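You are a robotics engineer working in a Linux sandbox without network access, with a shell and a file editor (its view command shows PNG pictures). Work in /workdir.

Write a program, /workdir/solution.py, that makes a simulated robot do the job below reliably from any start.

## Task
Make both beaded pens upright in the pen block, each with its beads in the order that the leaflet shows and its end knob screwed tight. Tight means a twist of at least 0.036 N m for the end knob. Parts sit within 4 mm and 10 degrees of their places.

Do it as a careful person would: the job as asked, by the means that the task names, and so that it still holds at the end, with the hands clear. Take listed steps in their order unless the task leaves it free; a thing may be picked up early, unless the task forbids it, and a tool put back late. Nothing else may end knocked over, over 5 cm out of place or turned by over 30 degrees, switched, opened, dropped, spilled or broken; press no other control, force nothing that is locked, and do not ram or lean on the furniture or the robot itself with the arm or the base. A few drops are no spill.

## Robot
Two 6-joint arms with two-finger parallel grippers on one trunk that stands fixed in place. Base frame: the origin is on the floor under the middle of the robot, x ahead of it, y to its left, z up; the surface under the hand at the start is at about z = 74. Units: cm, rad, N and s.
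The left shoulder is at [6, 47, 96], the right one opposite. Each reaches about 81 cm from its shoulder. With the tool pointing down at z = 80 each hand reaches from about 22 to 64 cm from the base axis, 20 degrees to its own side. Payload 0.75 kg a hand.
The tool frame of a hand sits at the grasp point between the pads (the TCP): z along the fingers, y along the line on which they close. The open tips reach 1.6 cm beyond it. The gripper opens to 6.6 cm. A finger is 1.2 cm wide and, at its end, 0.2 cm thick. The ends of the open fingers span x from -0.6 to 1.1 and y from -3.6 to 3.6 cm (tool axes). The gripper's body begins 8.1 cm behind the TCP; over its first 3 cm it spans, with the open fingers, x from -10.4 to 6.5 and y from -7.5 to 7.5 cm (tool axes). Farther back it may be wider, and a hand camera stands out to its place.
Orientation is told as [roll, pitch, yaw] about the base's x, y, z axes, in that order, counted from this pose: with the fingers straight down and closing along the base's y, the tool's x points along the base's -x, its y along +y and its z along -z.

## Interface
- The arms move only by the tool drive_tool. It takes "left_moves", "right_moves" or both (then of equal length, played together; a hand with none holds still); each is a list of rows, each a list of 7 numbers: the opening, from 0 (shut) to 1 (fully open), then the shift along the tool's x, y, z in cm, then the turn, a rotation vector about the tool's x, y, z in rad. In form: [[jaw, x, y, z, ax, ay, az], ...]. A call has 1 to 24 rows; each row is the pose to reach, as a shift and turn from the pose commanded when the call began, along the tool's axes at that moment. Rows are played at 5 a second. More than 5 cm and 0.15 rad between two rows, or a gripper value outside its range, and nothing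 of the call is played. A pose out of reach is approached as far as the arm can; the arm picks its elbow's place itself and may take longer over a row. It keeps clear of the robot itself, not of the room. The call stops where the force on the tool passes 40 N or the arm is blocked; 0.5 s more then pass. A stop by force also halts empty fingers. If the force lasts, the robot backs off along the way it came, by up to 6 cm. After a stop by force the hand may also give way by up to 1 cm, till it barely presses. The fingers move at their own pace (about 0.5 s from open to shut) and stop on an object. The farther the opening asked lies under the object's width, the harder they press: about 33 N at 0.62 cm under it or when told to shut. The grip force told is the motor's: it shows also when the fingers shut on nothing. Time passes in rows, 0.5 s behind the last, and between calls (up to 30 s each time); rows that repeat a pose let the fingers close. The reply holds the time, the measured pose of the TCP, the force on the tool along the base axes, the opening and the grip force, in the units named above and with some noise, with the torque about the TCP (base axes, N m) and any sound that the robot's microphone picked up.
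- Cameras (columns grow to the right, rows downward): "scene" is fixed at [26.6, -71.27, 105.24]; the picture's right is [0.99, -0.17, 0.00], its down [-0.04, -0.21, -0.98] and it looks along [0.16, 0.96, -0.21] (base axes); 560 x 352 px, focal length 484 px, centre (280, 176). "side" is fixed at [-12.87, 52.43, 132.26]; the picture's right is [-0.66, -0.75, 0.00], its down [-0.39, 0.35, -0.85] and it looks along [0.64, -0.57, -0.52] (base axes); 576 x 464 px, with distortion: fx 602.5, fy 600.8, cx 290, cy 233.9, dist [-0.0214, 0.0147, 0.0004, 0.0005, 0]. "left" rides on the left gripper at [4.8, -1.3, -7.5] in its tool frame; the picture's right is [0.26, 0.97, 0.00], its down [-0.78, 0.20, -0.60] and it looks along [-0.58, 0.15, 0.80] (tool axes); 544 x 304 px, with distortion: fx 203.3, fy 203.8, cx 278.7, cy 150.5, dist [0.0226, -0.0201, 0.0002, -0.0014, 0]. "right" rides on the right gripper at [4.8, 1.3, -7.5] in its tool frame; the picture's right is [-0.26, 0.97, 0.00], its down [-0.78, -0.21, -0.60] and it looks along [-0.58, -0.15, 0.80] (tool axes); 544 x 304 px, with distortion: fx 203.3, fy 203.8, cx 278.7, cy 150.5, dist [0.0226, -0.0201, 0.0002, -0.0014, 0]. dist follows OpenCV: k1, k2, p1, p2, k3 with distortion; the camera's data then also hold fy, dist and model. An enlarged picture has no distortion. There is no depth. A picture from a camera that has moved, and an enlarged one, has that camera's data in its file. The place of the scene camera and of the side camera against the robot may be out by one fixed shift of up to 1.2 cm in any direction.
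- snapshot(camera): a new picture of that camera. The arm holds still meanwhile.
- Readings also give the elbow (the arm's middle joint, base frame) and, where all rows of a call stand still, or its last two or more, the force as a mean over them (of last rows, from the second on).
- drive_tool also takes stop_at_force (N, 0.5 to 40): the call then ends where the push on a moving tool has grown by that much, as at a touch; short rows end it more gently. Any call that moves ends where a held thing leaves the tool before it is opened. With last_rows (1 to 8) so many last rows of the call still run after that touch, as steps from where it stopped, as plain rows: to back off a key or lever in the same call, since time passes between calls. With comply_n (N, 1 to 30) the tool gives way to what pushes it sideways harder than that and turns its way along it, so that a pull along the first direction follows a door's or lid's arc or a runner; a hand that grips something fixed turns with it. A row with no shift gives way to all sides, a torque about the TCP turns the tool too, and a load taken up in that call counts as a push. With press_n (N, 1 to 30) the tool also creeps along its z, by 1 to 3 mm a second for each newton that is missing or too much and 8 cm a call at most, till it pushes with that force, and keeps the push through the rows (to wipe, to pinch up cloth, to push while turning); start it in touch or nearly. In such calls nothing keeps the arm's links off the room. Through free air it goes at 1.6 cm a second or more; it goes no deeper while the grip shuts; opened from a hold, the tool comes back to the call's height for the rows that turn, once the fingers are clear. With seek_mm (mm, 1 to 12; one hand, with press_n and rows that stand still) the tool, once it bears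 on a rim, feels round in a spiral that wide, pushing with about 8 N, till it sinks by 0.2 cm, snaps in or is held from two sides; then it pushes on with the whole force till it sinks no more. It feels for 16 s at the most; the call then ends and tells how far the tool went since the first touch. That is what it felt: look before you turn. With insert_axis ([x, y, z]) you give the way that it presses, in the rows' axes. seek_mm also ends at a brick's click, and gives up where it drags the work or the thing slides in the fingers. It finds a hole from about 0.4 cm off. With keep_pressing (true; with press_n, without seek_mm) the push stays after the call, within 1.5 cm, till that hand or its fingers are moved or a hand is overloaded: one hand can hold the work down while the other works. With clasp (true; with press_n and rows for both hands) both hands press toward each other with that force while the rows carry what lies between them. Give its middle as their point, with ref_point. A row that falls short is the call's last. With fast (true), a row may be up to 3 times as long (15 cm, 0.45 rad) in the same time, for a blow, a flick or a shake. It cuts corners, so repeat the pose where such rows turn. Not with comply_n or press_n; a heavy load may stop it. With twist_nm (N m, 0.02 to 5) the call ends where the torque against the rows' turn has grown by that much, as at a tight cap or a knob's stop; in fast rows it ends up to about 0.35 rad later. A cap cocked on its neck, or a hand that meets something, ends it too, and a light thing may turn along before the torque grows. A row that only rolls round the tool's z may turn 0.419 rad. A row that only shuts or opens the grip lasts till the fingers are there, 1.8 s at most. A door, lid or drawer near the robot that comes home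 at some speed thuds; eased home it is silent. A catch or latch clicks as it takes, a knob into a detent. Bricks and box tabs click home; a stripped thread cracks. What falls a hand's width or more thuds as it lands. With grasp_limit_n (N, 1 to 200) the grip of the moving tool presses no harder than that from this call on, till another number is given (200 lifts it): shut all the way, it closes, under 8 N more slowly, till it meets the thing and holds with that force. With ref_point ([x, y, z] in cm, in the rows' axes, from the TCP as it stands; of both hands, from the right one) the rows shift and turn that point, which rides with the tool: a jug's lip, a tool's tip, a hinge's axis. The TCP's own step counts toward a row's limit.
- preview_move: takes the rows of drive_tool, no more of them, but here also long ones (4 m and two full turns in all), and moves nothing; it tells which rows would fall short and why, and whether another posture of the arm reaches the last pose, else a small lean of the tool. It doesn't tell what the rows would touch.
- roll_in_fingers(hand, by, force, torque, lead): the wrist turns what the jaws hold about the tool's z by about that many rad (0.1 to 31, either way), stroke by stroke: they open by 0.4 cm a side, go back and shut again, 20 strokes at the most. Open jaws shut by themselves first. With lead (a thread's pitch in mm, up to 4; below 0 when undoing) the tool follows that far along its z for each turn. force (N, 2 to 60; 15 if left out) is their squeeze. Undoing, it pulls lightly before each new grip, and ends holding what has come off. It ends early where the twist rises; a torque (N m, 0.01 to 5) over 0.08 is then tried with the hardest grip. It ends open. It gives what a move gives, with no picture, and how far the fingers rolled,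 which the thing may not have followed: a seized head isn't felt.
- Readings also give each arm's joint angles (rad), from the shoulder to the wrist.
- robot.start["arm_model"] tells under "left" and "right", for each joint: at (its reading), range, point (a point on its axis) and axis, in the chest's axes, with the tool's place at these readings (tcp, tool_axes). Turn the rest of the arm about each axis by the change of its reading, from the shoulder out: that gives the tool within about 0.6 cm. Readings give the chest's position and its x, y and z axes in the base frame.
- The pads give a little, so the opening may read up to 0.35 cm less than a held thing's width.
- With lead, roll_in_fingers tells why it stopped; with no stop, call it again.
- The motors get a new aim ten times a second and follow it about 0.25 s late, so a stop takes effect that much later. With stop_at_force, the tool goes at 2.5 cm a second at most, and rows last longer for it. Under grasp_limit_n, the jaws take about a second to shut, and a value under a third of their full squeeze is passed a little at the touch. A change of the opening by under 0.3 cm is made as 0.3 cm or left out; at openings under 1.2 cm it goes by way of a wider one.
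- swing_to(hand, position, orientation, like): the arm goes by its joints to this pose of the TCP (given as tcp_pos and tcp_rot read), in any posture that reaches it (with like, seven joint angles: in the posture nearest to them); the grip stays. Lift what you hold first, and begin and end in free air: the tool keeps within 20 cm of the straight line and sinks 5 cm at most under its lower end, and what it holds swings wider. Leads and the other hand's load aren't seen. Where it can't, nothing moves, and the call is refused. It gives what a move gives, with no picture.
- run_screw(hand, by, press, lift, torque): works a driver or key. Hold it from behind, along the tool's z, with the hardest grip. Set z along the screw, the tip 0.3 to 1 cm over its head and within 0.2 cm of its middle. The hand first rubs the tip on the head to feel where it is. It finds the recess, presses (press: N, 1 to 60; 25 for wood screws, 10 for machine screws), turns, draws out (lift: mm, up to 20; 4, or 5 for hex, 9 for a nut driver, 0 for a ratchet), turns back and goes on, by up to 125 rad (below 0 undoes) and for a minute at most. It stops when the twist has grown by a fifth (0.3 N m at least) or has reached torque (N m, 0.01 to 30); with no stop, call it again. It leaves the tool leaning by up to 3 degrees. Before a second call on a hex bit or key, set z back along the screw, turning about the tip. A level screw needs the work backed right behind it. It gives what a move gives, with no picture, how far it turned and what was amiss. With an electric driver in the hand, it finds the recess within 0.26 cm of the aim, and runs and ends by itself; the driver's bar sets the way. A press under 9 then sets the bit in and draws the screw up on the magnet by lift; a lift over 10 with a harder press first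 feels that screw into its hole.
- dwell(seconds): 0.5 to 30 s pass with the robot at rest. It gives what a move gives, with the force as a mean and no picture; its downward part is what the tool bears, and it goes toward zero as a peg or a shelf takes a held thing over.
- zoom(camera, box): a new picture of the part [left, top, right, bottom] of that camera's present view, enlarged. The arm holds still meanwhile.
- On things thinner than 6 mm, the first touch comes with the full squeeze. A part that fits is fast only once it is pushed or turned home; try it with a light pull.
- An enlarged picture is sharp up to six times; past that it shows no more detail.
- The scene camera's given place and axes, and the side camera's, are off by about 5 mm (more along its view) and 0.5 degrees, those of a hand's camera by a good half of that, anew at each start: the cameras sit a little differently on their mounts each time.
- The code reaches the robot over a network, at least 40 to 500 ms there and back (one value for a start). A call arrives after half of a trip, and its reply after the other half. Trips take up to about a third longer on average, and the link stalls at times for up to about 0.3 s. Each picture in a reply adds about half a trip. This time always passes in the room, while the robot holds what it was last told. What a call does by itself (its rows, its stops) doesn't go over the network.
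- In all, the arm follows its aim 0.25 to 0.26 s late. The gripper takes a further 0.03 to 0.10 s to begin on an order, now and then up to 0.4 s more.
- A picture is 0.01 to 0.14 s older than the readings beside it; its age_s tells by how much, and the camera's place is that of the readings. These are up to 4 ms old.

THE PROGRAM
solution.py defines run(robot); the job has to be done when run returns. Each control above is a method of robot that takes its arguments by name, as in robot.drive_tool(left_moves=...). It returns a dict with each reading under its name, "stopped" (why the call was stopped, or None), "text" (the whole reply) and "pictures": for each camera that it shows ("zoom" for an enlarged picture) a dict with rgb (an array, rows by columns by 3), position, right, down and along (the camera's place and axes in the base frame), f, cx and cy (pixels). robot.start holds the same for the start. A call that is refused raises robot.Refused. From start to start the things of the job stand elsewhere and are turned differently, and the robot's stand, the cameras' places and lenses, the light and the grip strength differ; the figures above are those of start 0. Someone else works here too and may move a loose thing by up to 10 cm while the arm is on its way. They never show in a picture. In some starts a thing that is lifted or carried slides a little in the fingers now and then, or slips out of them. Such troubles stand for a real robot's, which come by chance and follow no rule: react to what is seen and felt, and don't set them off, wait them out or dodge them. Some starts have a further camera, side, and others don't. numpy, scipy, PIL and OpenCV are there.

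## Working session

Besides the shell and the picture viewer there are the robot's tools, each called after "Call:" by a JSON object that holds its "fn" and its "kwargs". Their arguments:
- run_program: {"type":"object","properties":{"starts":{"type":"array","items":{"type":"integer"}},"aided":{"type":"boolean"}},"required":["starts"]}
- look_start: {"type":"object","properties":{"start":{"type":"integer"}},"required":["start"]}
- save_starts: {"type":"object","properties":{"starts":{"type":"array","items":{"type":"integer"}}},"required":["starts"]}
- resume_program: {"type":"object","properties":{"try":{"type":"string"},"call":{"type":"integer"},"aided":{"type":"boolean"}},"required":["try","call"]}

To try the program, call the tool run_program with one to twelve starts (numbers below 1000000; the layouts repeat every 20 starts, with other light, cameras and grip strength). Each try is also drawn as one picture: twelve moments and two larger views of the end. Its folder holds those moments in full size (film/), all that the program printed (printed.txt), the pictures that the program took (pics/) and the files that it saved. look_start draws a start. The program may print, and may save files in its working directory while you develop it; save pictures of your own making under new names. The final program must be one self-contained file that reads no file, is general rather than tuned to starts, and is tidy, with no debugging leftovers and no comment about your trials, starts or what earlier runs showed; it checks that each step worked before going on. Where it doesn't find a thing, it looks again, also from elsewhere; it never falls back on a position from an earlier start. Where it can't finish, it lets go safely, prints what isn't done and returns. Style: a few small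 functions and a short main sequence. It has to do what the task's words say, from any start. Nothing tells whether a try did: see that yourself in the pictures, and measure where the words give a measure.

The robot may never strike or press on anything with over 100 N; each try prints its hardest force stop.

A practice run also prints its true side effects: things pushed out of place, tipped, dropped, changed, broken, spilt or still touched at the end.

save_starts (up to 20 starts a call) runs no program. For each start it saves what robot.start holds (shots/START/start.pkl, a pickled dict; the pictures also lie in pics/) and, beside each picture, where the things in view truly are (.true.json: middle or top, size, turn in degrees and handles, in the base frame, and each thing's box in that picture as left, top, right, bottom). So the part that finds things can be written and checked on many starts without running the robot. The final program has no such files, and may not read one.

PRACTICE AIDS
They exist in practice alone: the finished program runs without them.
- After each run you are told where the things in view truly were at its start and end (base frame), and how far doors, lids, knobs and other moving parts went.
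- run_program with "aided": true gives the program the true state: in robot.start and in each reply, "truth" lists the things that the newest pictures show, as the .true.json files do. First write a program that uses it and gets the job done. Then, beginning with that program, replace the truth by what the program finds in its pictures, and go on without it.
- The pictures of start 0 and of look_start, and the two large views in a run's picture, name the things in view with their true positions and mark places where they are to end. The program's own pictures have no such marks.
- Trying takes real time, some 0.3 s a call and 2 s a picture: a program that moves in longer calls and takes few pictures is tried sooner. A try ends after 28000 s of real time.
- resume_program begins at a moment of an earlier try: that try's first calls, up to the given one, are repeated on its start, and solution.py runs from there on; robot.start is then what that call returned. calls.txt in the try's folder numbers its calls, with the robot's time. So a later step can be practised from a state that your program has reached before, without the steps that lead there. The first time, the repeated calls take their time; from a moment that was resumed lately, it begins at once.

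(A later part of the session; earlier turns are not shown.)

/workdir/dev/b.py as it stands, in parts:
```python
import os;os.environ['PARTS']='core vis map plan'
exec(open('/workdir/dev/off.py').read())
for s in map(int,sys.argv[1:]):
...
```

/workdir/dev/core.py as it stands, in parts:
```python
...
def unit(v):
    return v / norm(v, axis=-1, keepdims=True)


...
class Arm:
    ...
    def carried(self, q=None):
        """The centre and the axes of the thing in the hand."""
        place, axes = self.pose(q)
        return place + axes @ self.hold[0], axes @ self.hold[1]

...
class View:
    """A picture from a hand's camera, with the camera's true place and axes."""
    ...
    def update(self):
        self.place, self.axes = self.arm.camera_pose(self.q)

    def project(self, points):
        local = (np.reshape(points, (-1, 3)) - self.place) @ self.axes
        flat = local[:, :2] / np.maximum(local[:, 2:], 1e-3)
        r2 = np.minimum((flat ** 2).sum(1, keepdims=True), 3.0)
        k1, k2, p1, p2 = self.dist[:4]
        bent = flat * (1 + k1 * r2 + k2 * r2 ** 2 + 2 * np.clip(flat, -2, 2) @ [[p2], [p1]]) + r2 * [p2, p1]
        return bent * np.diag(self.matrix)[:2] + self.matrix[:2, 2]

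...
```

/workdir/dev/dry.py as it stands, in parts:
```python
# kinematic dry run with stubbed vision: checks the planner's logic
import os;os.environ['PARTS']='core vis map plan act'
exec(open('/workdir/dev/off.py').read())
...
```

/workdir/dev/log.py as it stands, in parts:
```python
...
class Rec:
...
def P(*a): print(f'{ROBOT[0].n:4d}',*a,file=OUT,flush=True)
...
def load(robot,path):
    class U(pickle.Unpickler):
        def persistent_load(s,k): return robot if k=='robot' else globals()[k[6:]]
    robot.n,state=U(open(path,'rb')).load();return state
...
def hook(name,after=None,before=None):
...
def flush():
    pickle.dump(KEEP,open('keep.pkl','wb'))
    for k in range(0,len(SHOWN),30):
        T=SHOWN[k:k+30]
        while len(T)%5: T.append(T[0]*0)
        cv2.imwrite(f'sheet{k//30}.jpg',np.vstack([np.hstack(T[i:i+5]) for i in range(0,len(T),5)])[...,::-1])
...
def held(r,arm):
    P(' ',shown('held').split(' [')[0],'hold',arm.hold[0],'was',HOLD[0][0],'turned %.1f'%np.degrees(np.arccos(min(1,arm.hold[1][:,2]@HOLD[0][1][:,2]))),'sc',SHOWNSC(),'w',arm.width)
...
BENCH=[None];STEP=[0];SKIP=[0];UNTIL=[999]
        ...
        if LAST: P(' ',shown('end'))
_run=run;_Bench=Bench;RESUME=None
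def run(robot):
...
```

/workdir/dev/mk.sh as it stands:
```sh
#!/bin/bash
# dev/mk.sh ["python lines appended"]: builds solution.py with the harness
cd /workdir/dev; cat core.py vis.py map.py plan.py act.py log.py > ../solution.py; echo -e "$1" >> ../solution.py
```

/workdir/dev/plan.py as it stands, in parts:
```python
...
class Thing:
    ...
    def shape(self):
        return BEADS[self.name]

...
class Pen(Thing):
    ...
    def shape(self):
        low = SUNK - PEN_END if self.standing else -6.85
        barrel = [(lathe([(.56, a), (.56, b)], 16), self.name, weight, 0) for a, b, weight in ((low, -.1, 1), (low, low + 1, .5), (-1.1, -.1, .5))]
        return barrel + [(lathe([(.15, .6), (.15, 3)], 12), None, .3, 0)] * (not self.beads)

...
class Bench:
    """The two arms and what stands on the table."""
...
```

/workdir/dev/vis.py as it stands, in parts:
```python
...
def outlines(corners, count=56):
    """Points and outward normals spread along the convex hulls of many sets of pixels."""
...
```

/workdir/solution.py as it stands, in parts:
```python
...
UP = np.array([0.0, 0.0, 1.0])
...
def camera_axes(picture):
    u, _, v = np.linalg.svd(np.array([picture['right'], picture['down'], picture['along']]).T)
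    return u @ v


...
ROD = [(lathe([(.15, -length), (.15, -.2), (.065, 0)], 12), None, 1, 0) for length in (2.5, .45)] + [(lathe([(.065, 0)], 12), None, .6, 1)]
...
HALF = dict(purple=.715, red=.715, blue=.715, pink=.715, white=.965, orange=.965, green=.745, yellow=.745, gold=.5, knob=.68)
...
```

View /workdir/start0/pics/000_side.png

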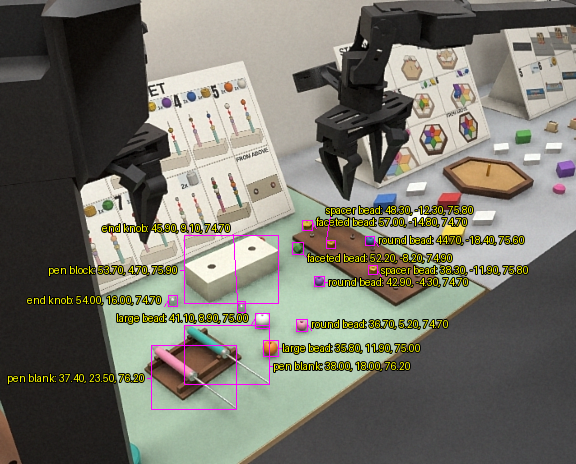

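```bash
cd /workdir; cat dev/sheet.py; cat dev/py; ls runs | tail -20; ls runs/028*/ | head -30; df -h /workdir | tail -1
```

```text
import numpy as np,cv2
from PIL import Image
def sheet(ims,path,cols=6,w=272,labels=None,crop=None):
    T=[]
    for i,im in enumerate(ims):
        if crop: 
            h,W=im.shape[:2];im=im[:,max(0,W//2-int(h*crop/2)):W//2+int(h*crop/2)]
        hh=int(w/(crop or 544/304));im=cv2.resize(np.ascontiguousarray(im),(w,hh),interpolation=cv2.INTER_AREA)
        if labels: cv2.putText(im,str(labels[i]),(2,12),cv2.FONT_HERSHEY_SIMPLEX,0.42,(0,0,0),3);cv2.putText(im,str(labels[i]),(2,12),cv2.FONT_HERSHEY_SIMPLEX,0.42,(255,255,0),1)
        T.append(im)
    while len(T)%cols: T.append(T[0]*0)
    Image.fromarray(np.vstack([np.hstack(T[i:i+cols]) for i in range(0,len(T),cols)])).save(path)
#!/bin/bash
cd /workdir; OMP_NUM_THREADS=1 PYTHONDONTWRITEBYTECODE=1 PYTHONPATH=$PYTHONPATH:/workdir:/workdir/dev exec python "$@"
021_start17
022_start17
023_start17
024_start17
025_start17
026_start17
027_start1
027_start10
027_start12
027_start13
027_start15
027_start16
027_start18
027_start2
027_start3
027_start5
027_start6
027_start8
028_start17
028_start19
runs/028_start17/:
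calls.txt
film
film.png
log.pkl
pics
printed.txt
solution.py

runs/028_start19/:
calls.txt
film
film.png
log.pkl
pics
printed.txt
solution.py
/dev/vda        252G  2.8G   79G   4% /
```

```bash
cd /workdir; dev/mk.sh 'UNTIL[0]=17'; python -c "import ast;ast.parse(open('solution.py').read())"
```

```text
(no output)
```

Call:
{"fn": "run_program", "kwargs": {"starts": [0,5,8]}}

```text
start 0: the program ran to its end; ended at 400 s after 230 calls; force stops 0; side effects: none; picture: runs/029_start0/film.png
truly, at the start (base frame, cm): pen block middle [53.7, 4.7, 75.9], turned 89.0 degrees; round bead middle [42.9, -4.3, 74.7], turned -89.0 degrees; spacer bead middle [38.3, -11.9, 75.8], turned -93.0 degrees; large bead middle [41.1, 8.9, 75.0], turned 41.0 degrees; faceted bead middle [52.2, -8.2, 74.9], turned 163.0 degrees; round bead middle [58.3, -4.9, 74.7], turned -77.0 degrees; pen blank middle [37.4, 23.5, 76.2], turned -84.0 degrees; faceted bead middle [57.0, -14.8, 74.7], turned 14.0 degrees; round bead middle [44.7, -18.4, 75.6], turned 156.0 degrees; large bead middle [35.8, 11.9, 75.0], turned -59.0 degrees; spacer bead middle [48.3, -12.3, 75.8], turned -93.0 degrees; round bead middle [36.7, 5.2, 74.7], turned -139.0 degrees; pen blank middle [38.0, 18.0, 76.2], turned -84.0 degrees; end knob middle [54.0, 16.0, 74.7], turned 14.0 degrees; end knob middle [45.9, 9.1, 74.7], turned -143.0 degrees; spindle knob middle [40.9, 36.5, 75.1], turned -90.0 degrees
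truly, at the end (base frame, cm): pen block middle [51.1, 1.7, 75.9], turned 89.0 degrees; round bead middle [50.9, 5.4, 83.9], turned -69.0 degrees; spacer bead middle [38.2, -11.9, 75.8], turned -93.0 degrees; large bead middle [41.1, 8.9, 75.0], turned 41.0 degrees; faceted bead middle [52.2, -8.2, 74.9], turned 163.0 degrees; round bead middle [58.3, -4.9, 74.7], turned -77.0 degrees; pen blank middle [50.9, 5.5, 82.7], turned 5.0 degrees; faceted bead middle [49.9, 3.3, 78.6], turned 88.0 degrees; round bead middle [44.7, -18.4, 75.6], turned 156.0 degrees; large bead middle [35.8, 11.9, 75.0], turned -59.0 degrees; spacer bead middle [48.2, -12.4, 75.8], turned -93.0 degrees; round bead middle [36.7, 5.2, 74.7], turned -139.0 degrees; pen blank middle [50.6, -2.6, 82.7], turned 44.0 degrees; end knob middle [54.0, 16.0, 74.7], turned 14.0 degrees; end knob middle [45.9, 9.1, 74.7], turned -143.0 degrees; leaflet middle [72.2, 4.0, 87.3], turned -90.0 degrees
Not done: until

start 5: the program ran to its end; ended at 353 s after 179 calls; force stops 0; side effects: none; picture: runs/029_start5/film.png
truly, at the start (base frame, cm): pen block middle [42.8, -10.8, 75.9], turned -89.0 degrees; round bead middle [48.9, -17.7, 74.7], turned 68.0 degrees; spacer bead middle [40.9, -22.4, 75.8], turned -90.0 degrees; large bead middle [30.6, -10.3, 75.0], turned -145.0 degrees; faceted bead middle [36.2, -4.4, 74.7], turned -131.0 degrees; round bead middle [32.3, -27.3, 74.7], turned 169.0 degrees; pen blank middle [43.4, 10.0, 76.2], turned -99.0 degrees; faceted bead middle [50.7, -26.2, 75.6], turned -122.0 degrees; round bead middle [35.3, -14.6, 74.7], turned -149.0 degrees; large bead middle [51.6, -9.4, 75.0], turned -140.0 degrees; spacer bead middle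 [50.9, -22.4, 75.8], turned -90.0 degrees; round bead middle [61.0, -25.7, 74.7], turned -78.0 degrees; pen blank middle [42.5, 4.4, 76.2], turned -99.0 degrees; end knob middle [29.4, -6.4, 74.7], turned 83.0 degrees; end knob middle [36.6, -8.4, 74.7], turned -83.0 degrees; pen rest middle [46.0, 6.7, 75.0], turned -99.0 degrees
truly, at the end (base frame, cm): pen block middle [42.7, -10.7, 75.9], turned -90.0 degrees; round bead middle [42.7, -6.7, 83.9], turned -40.0 degrees; spacer bead middle [40.9, -22.4, 75.8], turned -90.0 degrees; large bead middle [30.6, -10.3, 75.0], turned -145.0 degrees; faceted bead middle [36.2, -4.4, 74.7], turned -131.0 degrees; round bead middle [32.3, -27.3, 74.7], turned 169.0 degrees; pen blank middle [42.7, -6.7, 82.7], turned 34.0 degrees; faceted bead middle [43.1, -14.4, 83.9], turned -97.0 degrees; round bead middle [35.3, -14.6, 74.7], turned -149.0 degrees; large bead middle [51.6, -9.4, 75.0], turned -140.0 degrees; spacer bead middle [50.9, -22.4, 75.8], turned -90.0 degrees; round bead middle [61.0, -25.7, 74.7], turned -78.0 degrees; pen blank middle [43.0, -14.5, 82.7], turned 43.0 degrees; end knob middle [29.4, -6.4, 74.7], turned 83.0 degrees; end knob middle [36.6, -8.4, 74.7], turned -83.0 degrees; bead board middle [45.9, -25.0, 74.9], turned -90.0 degrees
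Not done: until

start 8: the program ran to its end; ended at 893 s after 548 calls; force stops 0; side effects: none; picture: runs/029_start8/film.png
truly, at the start (base frame, cm): pen block middle [40.0, -12.6, 75.9], turned -9.0 degrees; round bead middle [35.6, -38.4, 74.7], turned 88.0 degrees; spacer bead middle [37.0, -27.8, 75.8], turned -91.0 degrees; large bead middle [55.3, -13.7, 75.0], turned 133.0 degrees; faceted bead middle [50.6, -20.0, 74.7], turned -126.0 degrees; round bead middle [30.2, -23.5, 74.7], turned -177.0 degrees; pen blank middle [47.7, 6.9, 76.2], turned -72.0 degrees; faceted bead middle [54.3, -20.0, 74.7], turned -16.0 degrees; round bead middle [43.9, -22.2, 74.7], turned 31.0 degrees; large bead middle [30.8, -20.1, 75.0], turned 172.0 degrees; spacer bead middle [47.0, -28.0, 75.8], turned -91.0 degrees; round bead middle [29.6, -33.1, 75.6], turned 67.0 degrees; pen blank middle [49.5, 1.6, 76.2], turned -72.0 degrees; end knob middle [49.5, 15.5, 74.7], turned -136.0 degrees; end knob middle [46.2, -20.6, 74.7], turned 76.0 degrees; yarn peg middle [48.6, 21.7, 79.2], turned -90.0 degrees
truly, at the end (base frame, cm): 
the purple bead is not on its pen
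the fingers did not close on the purple bead
the purple bead is not to be found
the purple bead is not to be found
Not done: the purple bead is not to be found
```

```bash
cd /workdir; cat runs/029_start0/log.txt; cat runs/029_start5/log.txt
```

```text
  50 survey 24
  50 == 1 t=76 level_with_block
 104 survey 24
 109   #0 find_hole [51.31  5.68 77.69] moved [ 0.04 -0.12 -0.11] tilt 0 sc [0.9  0.88]
 109 == 14 t=202 stand_pen teal pen
 113   #2 examine_pen [38.26 17.9  76.26] moved [-0.27 -0.02  0.06] tilt 90 sc [1.18 0.98]
 119   grip l [39.62 18.19 76.98] lean 0.20 w 1.05 F [-1.   1.1  2.7]
 120   picked teal pen [-1.5   0.    0.43]
 125   #4 find_hole [51.3  -2.32 77.79] moved [ 0.13  0.   -0.01] tilt 0 sc [0.87 0.91]
 126   #6 held hold [-1.47  0.07  0.29] was [-1.5   0.    0.43] turned 1.2 sc 1.03 w 1.05
 128   #7 held hold [-1.45  0.02  0.23] was [-1.47  0.07  0.29] turned 2.3 sc 1.08 w 1.05
 134   release teal pen [51.36 -2.35 82.79] l [50.84 -2.07 81.43] lean 1.32 w 1.05 F [-7.7 10.1  8.7]
 137   #8 check_standing [51.16 -2.32 82.79] moved [-0.18  0.02  0.05] tilt 1 sc [1.12]
 137 == 15 t=247 stand_pen pink pen
 141   #9 examine_pen [37.54 23.66 76.38] moved [-0.19  0.34  0.18] tilt 90 sc [0.96 1.02]
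 148   grip l [38.97 23.81 77.14] lean 0.13 w 1.05 F [1.7 0.  3.9]
 149   picked pink pen [-1.52  0.    0.56]
 154   #11 find_hole [51.31  5.67 77.82] moved [-0.17  0.01  0.03] tilt 0 sc [0.9  0.86]
 155   #13 held hold [-1.49  0.02  0.56] was [-1.52  0.    0.56] turned 1.4 sc 1.06 w 1.05
 157   #14 held hold [-1.51  0.02  0.59] was [-1.49  0.02  0.56] turned 0.4 sc 1.05 w 1.05
 163   release pink pen [51.45  5.59 82.8 ] l [51.19  6.31 81.38] lean 1.45 w 1.08 F [-9.4  5.4  7.7]
 166   #15 check_standing [51.26  5.76 82.78] moved [-0.13  0.14  0.01] tilt 1 sc [1.06]
 166 == 16 t=300 thread pink pen
 171   #16 purple [43.18 -4.37 74.74] moved [-0.   -0.01 -0.  ] tilt 0 sc [0.91 0.9 ] body [0.45 0.41]
 177   grip l [43.17 -4.49 76.25] lean 0.46 w 1.54 F [ 3.  -5.7  2.3]
 178   picked purple bead [0.75 0.   1.31]
 183   #18 held hold [0.72 0.01 1.33] was [0.75 0.   1.31] turned 2.6 sc 0.84 w 1.54
 183   #19 hover_over_rod [51.33  5.39 90.88] moved [-0.51  0.22 -0.04] tilt 1 sc [0.83 0.65]
 193   lowered [ 0.16 -0.27 12.04] mm
 196   #21 check_through [51.27  5.22 90.87] moved [-0.02 -0.03 -0.09] tilt 0 sc [0.46]
 197   release purple bead [51.18  5.43 84.88] l [51.14  5.4  86.39] lean 0.51 w 1.54 F [ 2.4 -2.3  3.7]
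 201   #22 end [51.18  5.33 83.88] moved [ 0.01 -0.1  -0.06] tilt 1 sc [0.6]
 201 == 17 t=352 thread teal pen
 206   #23 yellow [ 57.34 -14.89  74.78] moved [0.02 0.01 0.04] tilt 0 sc [1.11 1.09] body [0.67 0.63]
 212   grip r [ 56.99 -14.99  75.87] lean 0.44 w 1.65 F [-7.6 -6.1  4.5]
 213   picked yellow bead [0.16 0.   1.12]
 218   #25 held hold [0.13 0.02 1.09] was [0.16 0.   1.12] turned 0.9 sc 0.95 w 1.65
 218   #26 hover_over_rod [51.3  -2.39 90.88] moved [-0.4   0.44 -0.04] tilt 0 sc [0.9  0.72]
 222   lowered [ 0.34 -0.06 12.  ] mm
 225   #28 check_through [51.74 -1.95 92.7 ] moved [ 0.   -0.02 -0.33] tilt 2 sc [0.49]
 226   release yellow bead [51.44 -2.27 85.64] r [51.17 -2.54 86.67] lean 0.47 w 1.61 F [0.2 0.9 4.5]
 230   #29 end [51.36 -1.78 83.96] moved [-0.08  0.5  -0.01] tilt 2 sc [0.38]
 230 END t=400
  50 survey 24
  50 == 1 t=83 level_with_block
  54   #0 find_hole [42.62 -6.75 77.57] moved [ 0.11 -0.15 -0.23] tilt 0 sc [0.91 0.89]
  54 == 14 t=121 stand_pen teal pen
  59   #2 examine_pen [42.3   4.54 76.3 ] moved [-0.26 -0.12  0.1 ] tilt 89 sc [1.08 1.19]
  65   grip l [43.62  4.32 77.  ] lean 0.34 w 1.05 F [-5.6  7.7  2.2]
  66   picked teal pen [-1.49  0.    0.21]
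  70   #4 find_hole [ 42.83 -14.74  77.85] moved [0.02 0.01 0.05] tilt 0 sc [0.83 0.83]
  71   #6 held hold [-1.53  0.04  0.5 ] was [-1.49  0.    0.21] turned 0.3 sc 0.96 w 1.05
  73   #7 held hold [-1.61  0.08  0.61] was [-1.53  0.04  0.5 ] turned 0.7 sc 0.99 w 1.05
  79   release teal pen [ 43.   -14.73  82.98] l [ 42.08 -14.07  81.68] lean 1.22 w 1.05 F [-3.2  7.2  6.8]
  82   #8 check_standing [ 42.79 -14.68  82.79] moved [-0.13  0.06 -0.  ] tilt 3 sc [1.06]
  82 == 15 t=173 stand_pen pink pen
  86   #9 examine_pen [43.19 10.14 76.24] moved [0.05 0.62 0.04] tilt 90 sc [1.01 0.94]
  93   grip l [44.59 10.02 76.9 ] lean 0.20 w 1.05 F [-2.8  3.7  3.3]
  94   picked pink pen [-1.51  0.    0.36]
  98   #11 find_hole [42.6  -6.67 77.8 ] moved [-0.14  0.07 -0.04] tilt 0 sc [0.91 0.86]
  99   #13 held hold [-1.66  0.03  0.56] was [-1.51  0.    0.36] turned 4.0 sc 1.01 w 1.05
 101   #14 held hold [-1.49  0.02  0.35] was [-1.66  0.03  0.56] turned 3.5 sc 1.09 w 1.05
 107   release pink pen [42.67 -6.76 82.85] l [42.2  -6.37 81.45] lean 1.39 w 1.05 F [-3.6  7.   7.4]
 110   #15 check_standing [42.51 -6.51 82.83] moved [-0.14  0.2   0.07] tilt 1 sc [1.05]
 110 == 16 t=227 thread pink pen
 116   #16 purple [ 48.81 -17.59  74.67] moved [ 0.21 -0.19 -0.23] tilt 0 sc [0.9  0.95] body [0.46 0.47]
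 122   grip r [ 48.91 -17.95  76.01] lean 0.60 w 1.52 F [-6.3 -2.1  4.4]
 123   picked purple bead [0.45 0.   1.31]
 128   #18 held hold [0.48 0.02 1.33] was [0.45 0.   1.31] turned 4.5 sc 0.91 w 1.49
 128   #19 hover_over_rod [42.66 -6.62 90.75] moved [-0.44 -0.35 -0.15] tilt 0 sc [0.68 0.7 ]
 132   lowered [ 0.23 -0.37 10.64] mm
 135   #21 check_through [42.72 -6.67 90.85] moved [0.   0.01 0.05] tilt 0 sc [0.48]
 136   release purple bead [42.71 -6.66 84.84] r [42.25 -6.58 86.17] lean 0.68 w 1.49 F [0.4 2.2 3. ]
 140   #22 end [42.77 -6.68 83.81] moved [ 0.06 -0.01 -0.01] tilt 1 sc [0.59]
 140 == 17 t=285 thread teal pen
 144   #23 yellow [ 50.66 -26.05  75.62] moved [-0.02  0.02  0.06] tilt 1 sc [1.09 1.13] body [0.64 0.68]
 151   grip r [ 50.71 -26.26  76.96] lean 0.45 w 1.64 F [-1.9 -0.7  3.6]
 152   picked yellow bead [0.4 0.  1.3]
 157   #25 held hold [0.49 0.03 1.23] was [0.4 0.  1.3] turned 1.5 sc 1.15 w 1.64
 157   #26 hover_over_rod [ 42.77 -14.68  90.87] moved [ 0.39 -0.42 -0.03] tilt 0 sc [0.74 0.72]
 171   lowered [-2.63 -1.19 15.71] mm
 174   #28 check_through [ 42.91 -14.6   90.9 ] moved [-0.02  0.01 -0.27] tilt 1 sc [0.51]
 175   release yellow bead [ 43.07 -14.46  85.04] r [ 43.14 -14.55  86.36] lean 0.46 w 1.64 F [2.6 0.8 3.6]
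 179   #29 end [ 43.05 -14.4   83.99] moved [-0.02  0.07  0.02] tilt 3 sc [0.78]
 179 END t=352
```

```bash
cd /workdir; head -70 runs/029_start8/log.txt; ls runs/029_start0
```

```text
  50 survey 24
  50 == 1 t=83 level_with_block
  54   #0 find_hole [ 36.12 -11.8   77.67] moved [ 0.06 -0.1  -0.13] tilt 0 sc [0.91 0.88]
  54 == 14 t=120 stand_pen teal pen
  58   #2 examine_pen [49.49  1.78 76.09] moved [-0.18 -0.14 -0.11] tilt 90 sc [1.09 0.93]
  65   grip r [50.56  2.26 76.6 ] lean 0.55 w 1.07 F [5.7 8.6 1.9]
  66   picked teal pen [-1.26  0.   -0.17]
  70   #4 find_hole [ 44.03 -13.15  77.84] moved [0.03 0.05 0.04] tilt 0 sc [0.85 0.88]
  71   #6 held hold [-1.24  0.02 -0.23] was [-1.26  0.   -0.17] turned 0.3 sc 0.96 w 1.07
  73   #7 held hold [-1.34  0.05 -0.11] was [-1.24  0.02 -0.23] turned 1.7 sc 0.93 w 1.07
  79   release teal pen [ 43.97 -13.14  82.8 ] r [ 44.11 -13.69  81.58] lean 1.05 w 1.07 F [-6.1 -4.5  5.7]
  82   #8 check_standing [ 44.07 -13.14  82.55] moved [ 0.07  0.   -0.24] tilt 4 sc [0.97]
  82 == 15 t=171 stand_pen pink pen
  87   #9 examine_pen [47.66  7.1  76.38] moved [-0.22  0.01  0.18] tilt 89 sc [1.04 1.04]
  93   grip l [48.79  7.51 76.88] lean 0.48 w 1.07 F [ 1.9 -2.4  2. ]
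  94   picked pink pen [-1.3   0.   -0.12]
  98   #11 find_hole [ 36.13 -11.77  77.85] moved [ 0.   -0.02  0.01] tilt 0 sc [0.88 0.9 ]
  99   #13 held hold [-1.27 -0.03 -0.06] was [-1.3   0.   -0.12] turned 0.2 sc 1.09 w 1.07
 101   #14 held hold [-1.36 -0.01  0.04] was [-1.27 -0.03 -0.06] turned 1.5 sc 1.08 w 1.07
 107   release pink pen [ 36.37 -12.    83.35] l [ 35.81 -11.66  82.16] lean 1.11 w 1.07 F [-2.4  4.7  6.4]
 110   #15 check_standing [ 35.98 -12.01  82.78] moved [-0.3  -0.11 -0.02] tilt 3 sc [1.03]
 110 == 16 t=224 thread pink pen
 115   #16 purple [ 35.72 -38.23  74.74] moved [ 0.12 -0.23 -0.16] tilt 0 sc [0.97 0.94] body [0.52 0.51]
 121   grip r [ 35.78 -38.43  76.01] lean 0.45 w 1.55 F [ 1.5 -0.9  3.4]
 122   picked purple bead [0.38 0.   1.22]
 128   #18 held hold [ 0.24 -0.03  1.45] was [0.38 0.   1.22] turned 2.1 sc 0.87 w 1.55
 128   #19 hover_over_rod [ 35.68 -12.25  90.82] moved [-0.15 -0.8  -0.13] tilt 2 sc [0.8  0.52]
 132   lowered [-0.62  0.16  8.28] mm
 135   #21 check_through [ 35.73 -12.18  91.08] moved [0.01 0.   0.07] tilt 0 sc [0.38]
 136   release purple bead [ 35.95 -11.76  84.79] r [ 35.59 -11.48  86.18] lean 0.47 w 1.48 F [0.1 3.  4.2]
 140 RECOVER <run_path>.Trouble: the purple bead is not on its pen
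 148   #22 purple [ 36.71 -11.26  85.17] moved [0.24 0.2  0.4 ] tilt 0 sc [0.23 0.08] body [0.07 0.08]
 198 survey 24
 202   #24 purple [22.92 -5.41 74.85] moved [ 0.  0. -0.] tilt 0 sc [0.36 0.43] body [0.37 0.44]
 204   #26 purple [22.92 -5.41 74.85] moved [ 0.  0. -0.] tilt 0 sc [0.36 0.43 0.04] body [0.37 0.44 0.05]
 206   #29 purple [22.92 -5.41 74.84] moved [ 0.01  0.01 -0.01] tilt 0 sc [0.36 0.43 0.04 0.03] body [0.37 0.44 0.05 0.  ]
 212   grip r [25.77 -5.04 81.31] lean 0.69 w 0.0 F [ 1.1 10.7 -3.8]
 212   picked purple bead [ 0.24 -0.03  1.45]
 212 RECOVER <run_path>.Trouble: the fingers did not close on the purple bead
 220   #33 purple [22.88 -5.37 74.87] moved [-0.06  0.03  0.03] tilt 0 sc [0.02 0.  ] body [0.02 0.  ]
 282 survey 24
 286   #35 purple [22.52 -5.13 74.74] moved [0.01 0.02 0.07] tilt 0 sc [0.09 0.05] body [0.1  0.06]
 361 survey 24
 367   #37 purple [23.  -5.4 74.9] moved [ 0.  0. -0.] tilt 0 sc [0. 0.] body [0. 0.]
 367 RECOVER <run_path>.Trouble: the purple bead is not to be found
 377   #39 purple [23.  -5.4 74.9] moved [ 0. -0.  0.] tilt 0 sc [0. 0.] body [0. 0.]
 459 survey 24
 465   #41 purple [23.  -5.4 74.9] moved [-0. -0. -0.] tilt 0 sc [0. 0.] body [0. 0.]
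 538 survey 24
 544   #43 purple [23.  -5.4 74.9] moved [-0.  0. -0.] tilt 0 sc [0. 0.] body [0. 0.]
 544 RECOVER <run_path>.Trouble: the purple bead is not to be found
 548 END t=893
calls.txt
ck_1.pkl
ck_14.pkl
ck_15.pkl
ck_16.pkl
ck_17.pkl
film
film.png
keep.pkl
log.txt
pics
printed.txt
sheet0.jpg
solution.py
```

View /workdir/runs/029_start0/sheet0.jpg

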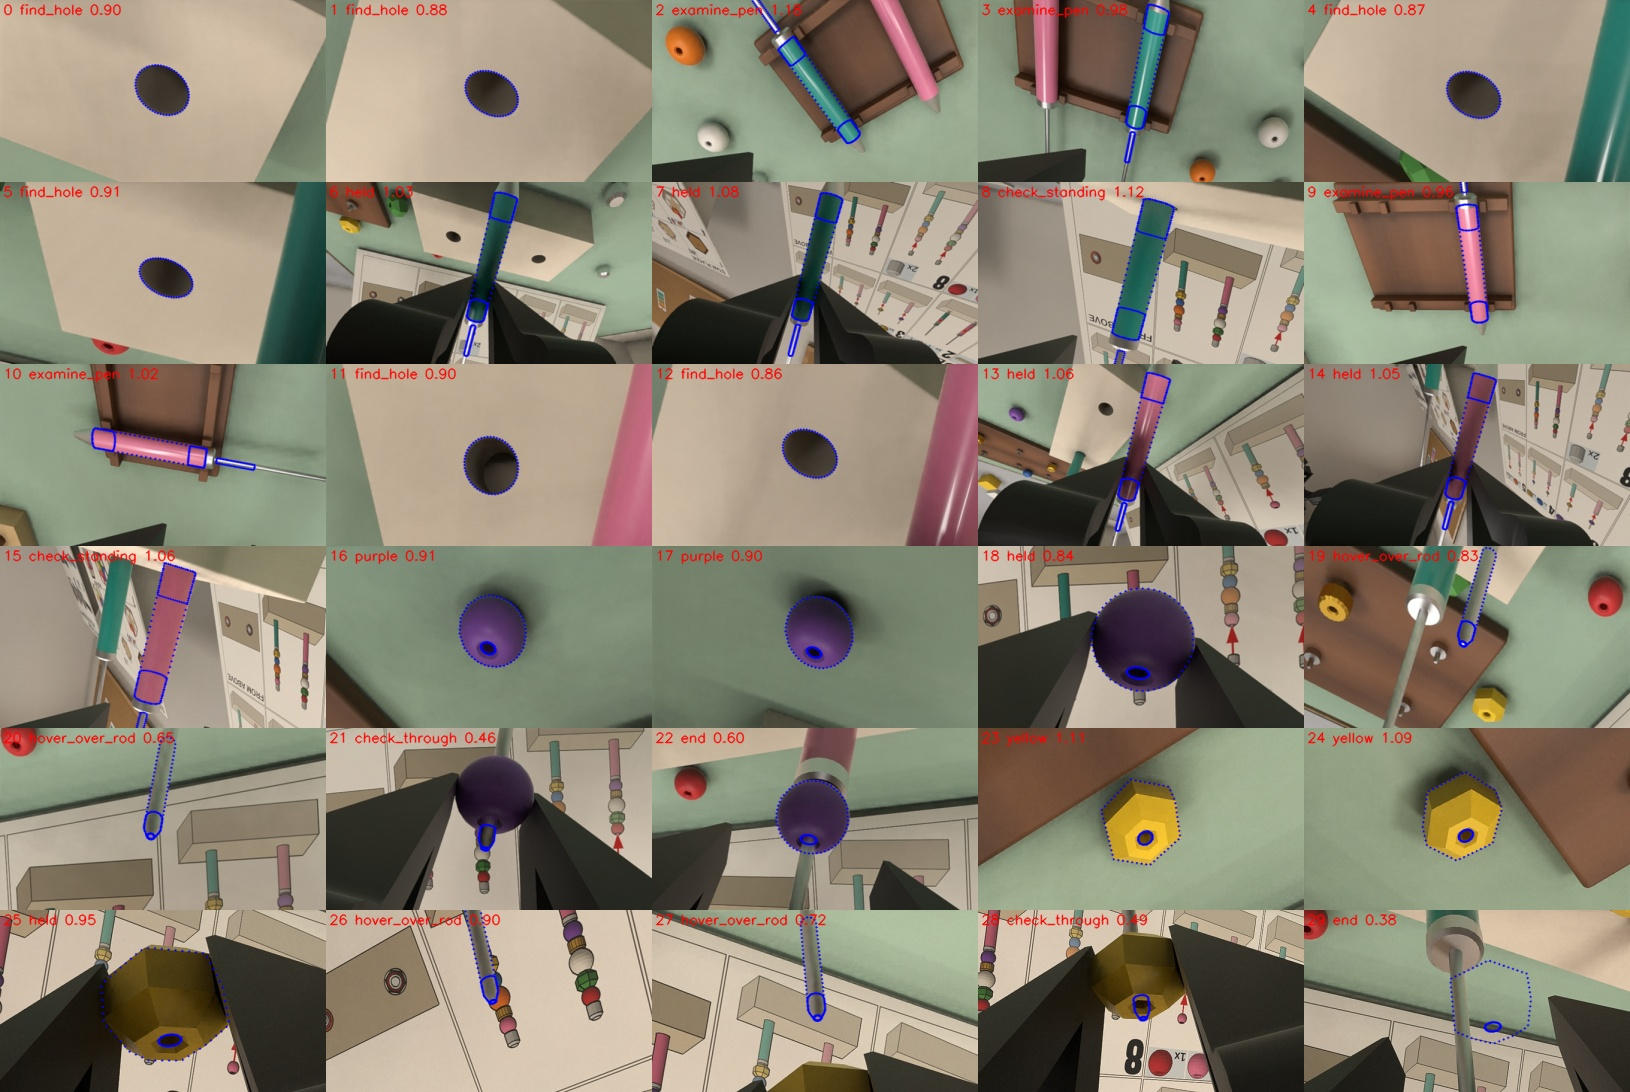

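View /workdir/runs/029_start8/sheet0.jpg

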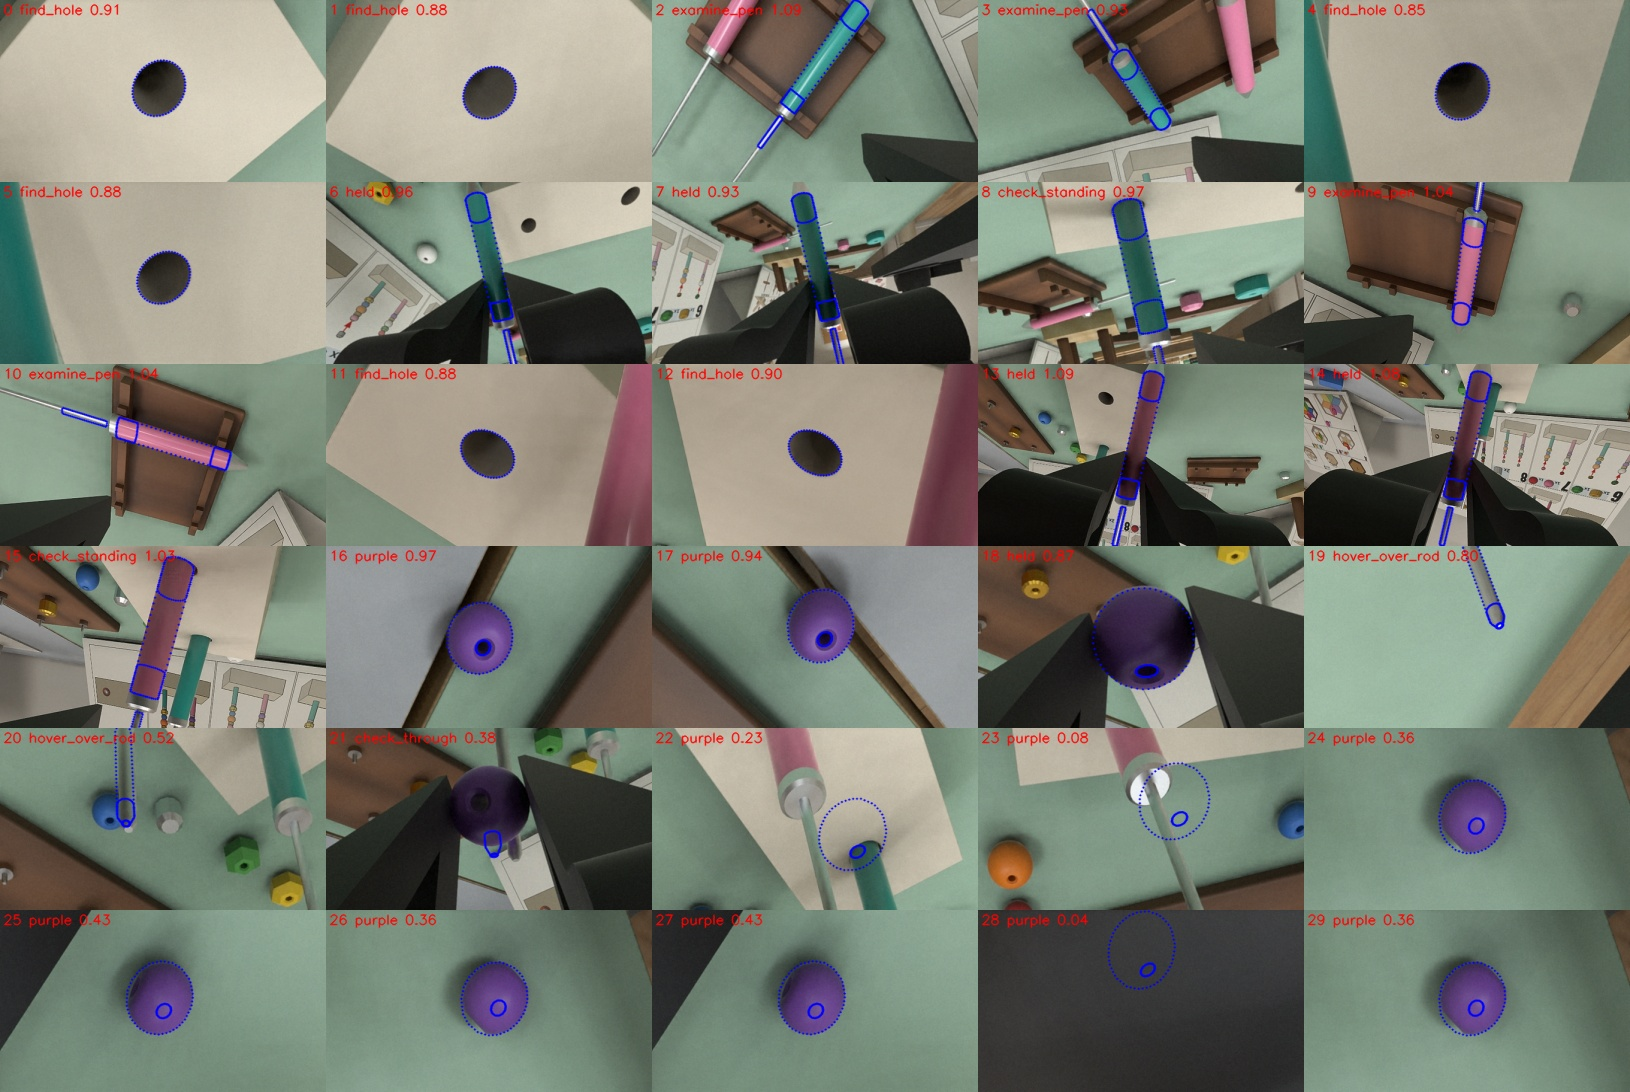

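```bash
cd /workdir; cat > dev/k.py <<'E'
# helpers to look at keep.pkl
import os;os.environ['PARTS']='core vis map plan act'
exec(open('/workdir/dev/off.py').read())
def und(d):
    v=View.__new__(View);v.__dict__.update(d);v.cache={};v.rgb=cv2.imdecode(d['jpg'],1);return v
def keep(run):
    return {k:(label,[und(d) for d in V],c0,R0,c,R) for k,label,V,c0,R0,c,R in pickle.load(open(f'/workdir/runs/{run}/keep.pkl','rb'))}
def crop(v,im,c,r=1.2,size=400):
    p=v.project(c)[0];h=int(r*v.f/norm(c-v.place));M=np.array([[size/2/h,0,size/2-p[0]*size/2/h],[0,size/2/h,size/2-p[1]*size/2/h]])
    return cv2.warpAffine(im,M,(size,size),flags=cv2.INTER_CUBIC),M
def show(v,part,c,R,r=1.2,size=400,at=None,label=None):
    im,M=crop(v,v.rgb,c if at is None else at,r,size)
    for corners,colour,w,face in part:
        if face and face*R[:,2]@unit(v.place-c)<.15: continue
        for x in outlines(v.project(c+corners@R.T).astype(np.float32)[None])[0][0]: cv2.circle(im,tuple(np.clip((M@[*x,1])*16,-1e6,1e6).astype(int).tolist()),16,(255,0,255),-1,cv2.LINE_AA,4)
    if label: cv2.putText(im,label,(3,14),0,.45,(255,0,0),1,cv2.LINE_AA)
    return im
def grid(ims,path,cols=4):
    ims=list(ims)
    while len(ims)%cols: ims.append(ims[0]*0)
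    cv2.imwrite(path,np.vstack([np.hstack(ims[i:i+cols]) for i in range(0,len(ims),cols)])[...,::-1])
E
cat > /tmp/a.py <<'E'
exec(open('/workdir/dev/k.py').read())
ims=[]
for run,k in (('029_start0',19),('029_start0',26),('029_start8',19),('029_start5',19),('029_start5',26)):
    l,V,c0,R0,c,R=keep(run)[k]
    print(run,k,[unit(c-v.place) for v in V],[norm(c-v.place).round(1) for v in V],[v.f for v in V],np.degrees(np.arccos(unit(c-V[0].place)@unit(c-V[1].place))))
    ims+=[show(v,ROD,c,R,.9) for v in V]
grid(ims,'/workdir/v/a.jpg')
E
dev/py /tmp/a.py; sed -n 215,232p runs/029_start0/calls.txt | cut -c1-200
```

```text
029_start0 19 [array([ 0.13, -0.72, -0.68]), array([ 0.62, -0.28, -0.73])] [np.float64(16.1), np.float64(12.0)] [1170.5, 1075.1] 38.363333409242216
029_start0 26 [array([ 0.86, -0.2 , -0.46]), array([ 0.62,  0.35, -0.7 ])] [np.float64(14.8), np.float64(11.3)] [1077.2, 1045.7] 37.97865291501579
029_start8 19 [array([-0.47,  0.57, -0.67]), array([ 0.44, -0.47, -0.77])] [np.float64(15.3), np.float64(12.1)] [1142.7, 1087.8] 87.48141502457443
029_start5 19 [array([-0.25,  0.7 , -0.67]), array([ 0.7 , -0.2 , -0.68])] [np.float64(14.7), np.float64(11.4)] [1086.7, 990.6] 81.93586586334263
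029_start5 26 [array([ 0.44,  0.42, -0.8 ]), array([-0.18,  0.67, -0.72])] [np.float64(15.1), np.float64(11.3)] [1087.8, 1026.3] 39.50413068474756
215 378.4 s zoom
216 382.5 s drive_tool
217 382.6 s zoom
218 382.7 s zoom
219 385.0 s drive_tool
220 386.0 s drive_tool
221 387.2 s drive_tool
222 388.2 s drive_tool
223 389.9 s drive_tool
224 392.7 s drive_tool
225 392.8 s zoom
226 396.1 s drive_tool
227 397.1 s drive_tool
228 398.1 s drive_tool
229 398.2 s zoom
230 400.4 s drive_tool
```

View /workdir/v/a.jpg

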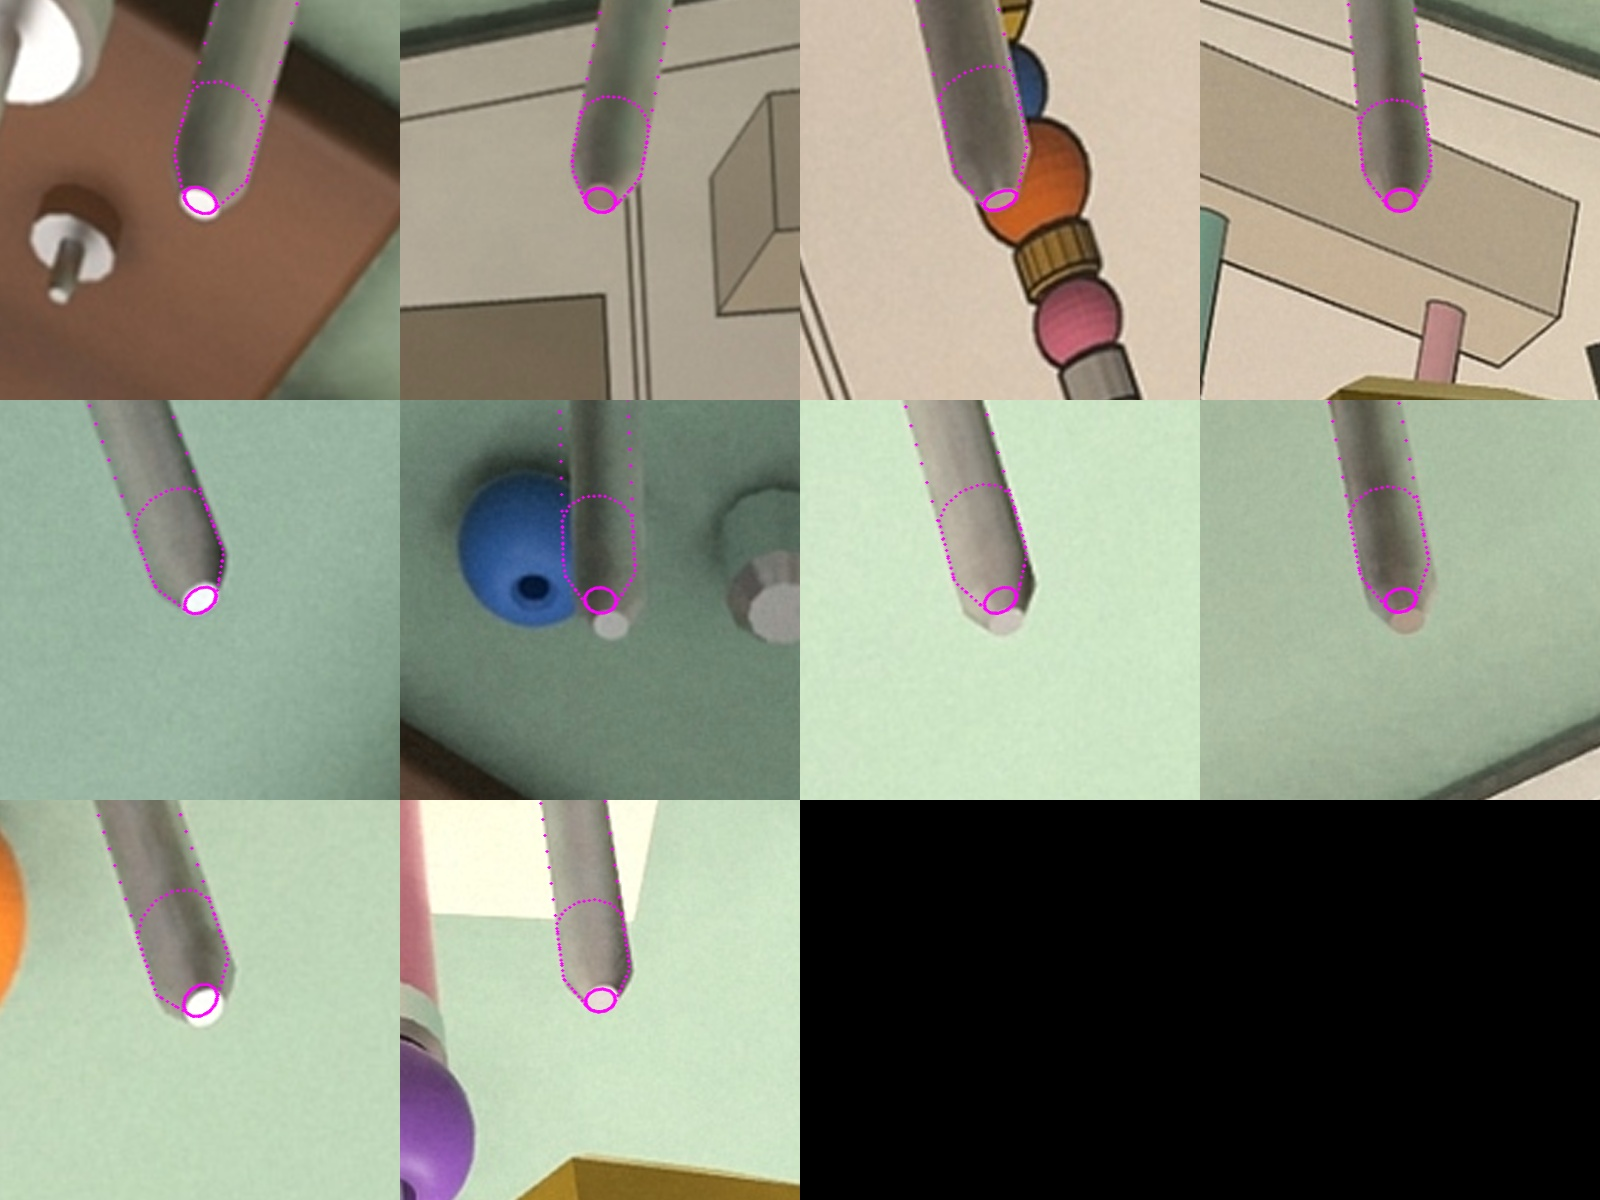

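```bash
cd /workdir; cat > dev/x_trace.py <<'E'

# ---- extra tracing
TIP=[None]
def outside(label,point,r=2.2):
    for cam in ('scene','side'):
        pic=START.get('pictures',{}).get(cam)
        if pic is None: continue
        A=camera_axes(pic);l=(point-pic['position'])@A;p=np.array([pic['cx'],pic['cy']])+pic['f']*l[:2]/l[2];H,W=pic['rgb'].shape[:2];h=H/12;w=W/12
        if not(w<p[0]<W-w and h<p[1]<H-h): continue
        z=ROBOT[0].r.zoom(camera=cam,box=[int(p[0]-w),int(p[1]-h),int(p[0]+w),int(p[1]+h)])['pictures']['zoom'];ROBOT[0].n+=1
        cv2.imwrite(f'out_{ROBOT[0].n}_{label}_{cam}.jpg',z['rgb'][...,::-1])
hook('lower_onto',lambda r,a,tip,axes:OUTSIDE and outside('low',tip),lambda a,tip,axes:TIP.__setitem__(0,tip))
hook('release',None,lambda a,o:TIP.__setitem__(0,None))
hook('follow',lambda r,a,path,**k:a.held and TIP[0] is not None and P('    at',(a.carried()[0]-TIP[0]-HALF.get(a.held.name,0)*UP)*10,'want',(a.carried(path[-1])[0]-TIP[0]-HALF.get(a.held.name,0)*UP)*10,'dq',(a.q-path[-1])*1000,'F',a.reply[a.name+'_ft_force']))
OUTSIDE=False
E
sed -i 's#log.py > ../solution.py#log.py $EXTRA > ../solution.py#' dev/mk.sh
EXTRA=x_trace.py dev/mk.sh "OUTSIDE=True;UNTIL[0]=17;RESUME='/workdir/runs/029_start0/ck_17.pkl';START=pickle.load(open('/workdir/shots/0/start.pkl','rb'))"; cat dev/mk.sh
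python - <<'E'
import re
s=open('/workdir/dev/log.py').read()
i=s.index('_run=run;')
s=s[:i]+'''_run=run;RESUME=None
def run(robot):
    global calibrate
    robot=ROBOT[0]=Rec(robot);made=Bench.__init__
    def init(self,r):
        if RESUME:
            self.__dict__=load(robot,RESUME).__dict__;SKIP[0]=int(RESUME.split('_')[-1][:-4]);STEP[0]=12-len(self.loose)
            self.survey=lambda:(self.__dict__.pop('survey'),[])[1];self.take_stock=lambda *a:self.__dict__.pop('take_stock')
        else: made(self,r)
        BENCH[0]=self
    if RESUME: calibrate=lambda *a:0
    Bench.__init__=init
    try: _run(robot)
    except Exception:
        P(traceback.format_exc());print(traceback.format_exc()[-600:])
    finally:
        P('END t=%.0f'%robot.t);flush()
'''
open('/workdir/dev/log.py','w').write(s)
E
EXTRA=x_trace.py dev/mk.sh "OUTSIDE=True;UNTIL[0]=17;RESUME='/workdir/runs/029_start0/ck_17.pkl';START=pickle.load(open('/workdir/shots/0/start.pkl','rb'))"
```

```text
#!/bin/bash
# dev/mk.sh ["python lines appended"]: builds solution.py with the harness
cd /workdir/dev; cat core.py vis.py map.py plan.py act.py log.py $EXTRA > ../solution.py; echo -e "$1" >> ../solution.py
```

Call:
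{"fn": "resume_program", "kwargs": {"try": "029_start0", "call": 201}}

```text
start 0: the program ran to its end; ended at 402 s after 31 calls; force stops 0; side effects: none; picture: runs/030_start0/film.png
truly, at the start (base frame, cm): pen block middle [53.7, 4.7, 75.9], turned 89.0 degrees; round bead middle [42.9, -4.3, 74.7], turned -89.0 degrees; spacer bead middle [38.3, -11.9, 75.8], turned -93.0 degrees; large bead middle [41.1, 8.9, 75.0], turned 41.0 degrees; faceted bead middle [52.2, -8.2, 74.9], turned 163.0 degrees; round bead middle [58.3, -4.9, 74.7], turned -77.0 degrees; pen blank middle [37.4, 23.5, 76.2], turned -84.0 degrees; faceted bead middle [57.0, -14.8, 74.7], turned 14.0 degrees; round bead middle [44.7, -18.4, 75.6], turned 156.0 degrees; large bead middle [35.8, 11.9, 75.0], turned -59.0 degrees; spacer bead middle [48.3, -12.3, 75.8], turned -93.0 degrees; round bead middle [36.7, 5.2, 74.7], turned -139.0 degrees; pen blank middle [38.0, 18.0, 76.2], turned -84.0 degrees; end knob middle [54.0, 16.0, 74.7], turned 14.0 degrees; end knob middle [45.9, 9.1, 74.7], turned -143.0 degrees; spindle knob middle [40.9, 36.5, 75.1], turned -90.0 degrees
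truly, at the end (base frame, cm): pen block middle [51.1, 1.7, 75.9], turned 89.0 degrees; round bead middle [50.9, 5.4, 83.9], turned -69.0 degrees; spacer bead middle [38.3, -11.9, 75.8], turned -93.0 degrees; large bead middle [41.1, 8.9, 75.0], turned 41.0 degrees; faceted bead middle [52.2, -8.2, 74.9], turned 163.0 degrees; round bead middle [58.3, -4.9, 74.7], turned -77.0 degrees; pen blank middle [50.9, 5.5, 82.7], turned 5.0 degrees; faceted bead middle [51.0, -2.3, 83.9], turned 70.0 degrees; round bead middle [44.7, -18.4, 75.6], turned 156.0 degrees; large bead middle [35.8, 11.9, 75.0], turned -59.0 degrees; spacer bead middle [48.3, -12.4, 75.8], turned -93.0 degrees; round bead middle [36.7, 5.2, 74.7], turned -139.0 degrees; pen blank middle [51.0, -2.3, 82.7], turned 44.0 degrees; end knob middle [54.0, 16.0, 74.7], turned 14.0 degrees; end knob middle [45.9, 9.1, 74.7], turned -143.0 degrees; bead board middle [43.2, -14.7, 74.9], turned -93.0 degrees
Not done: until
```

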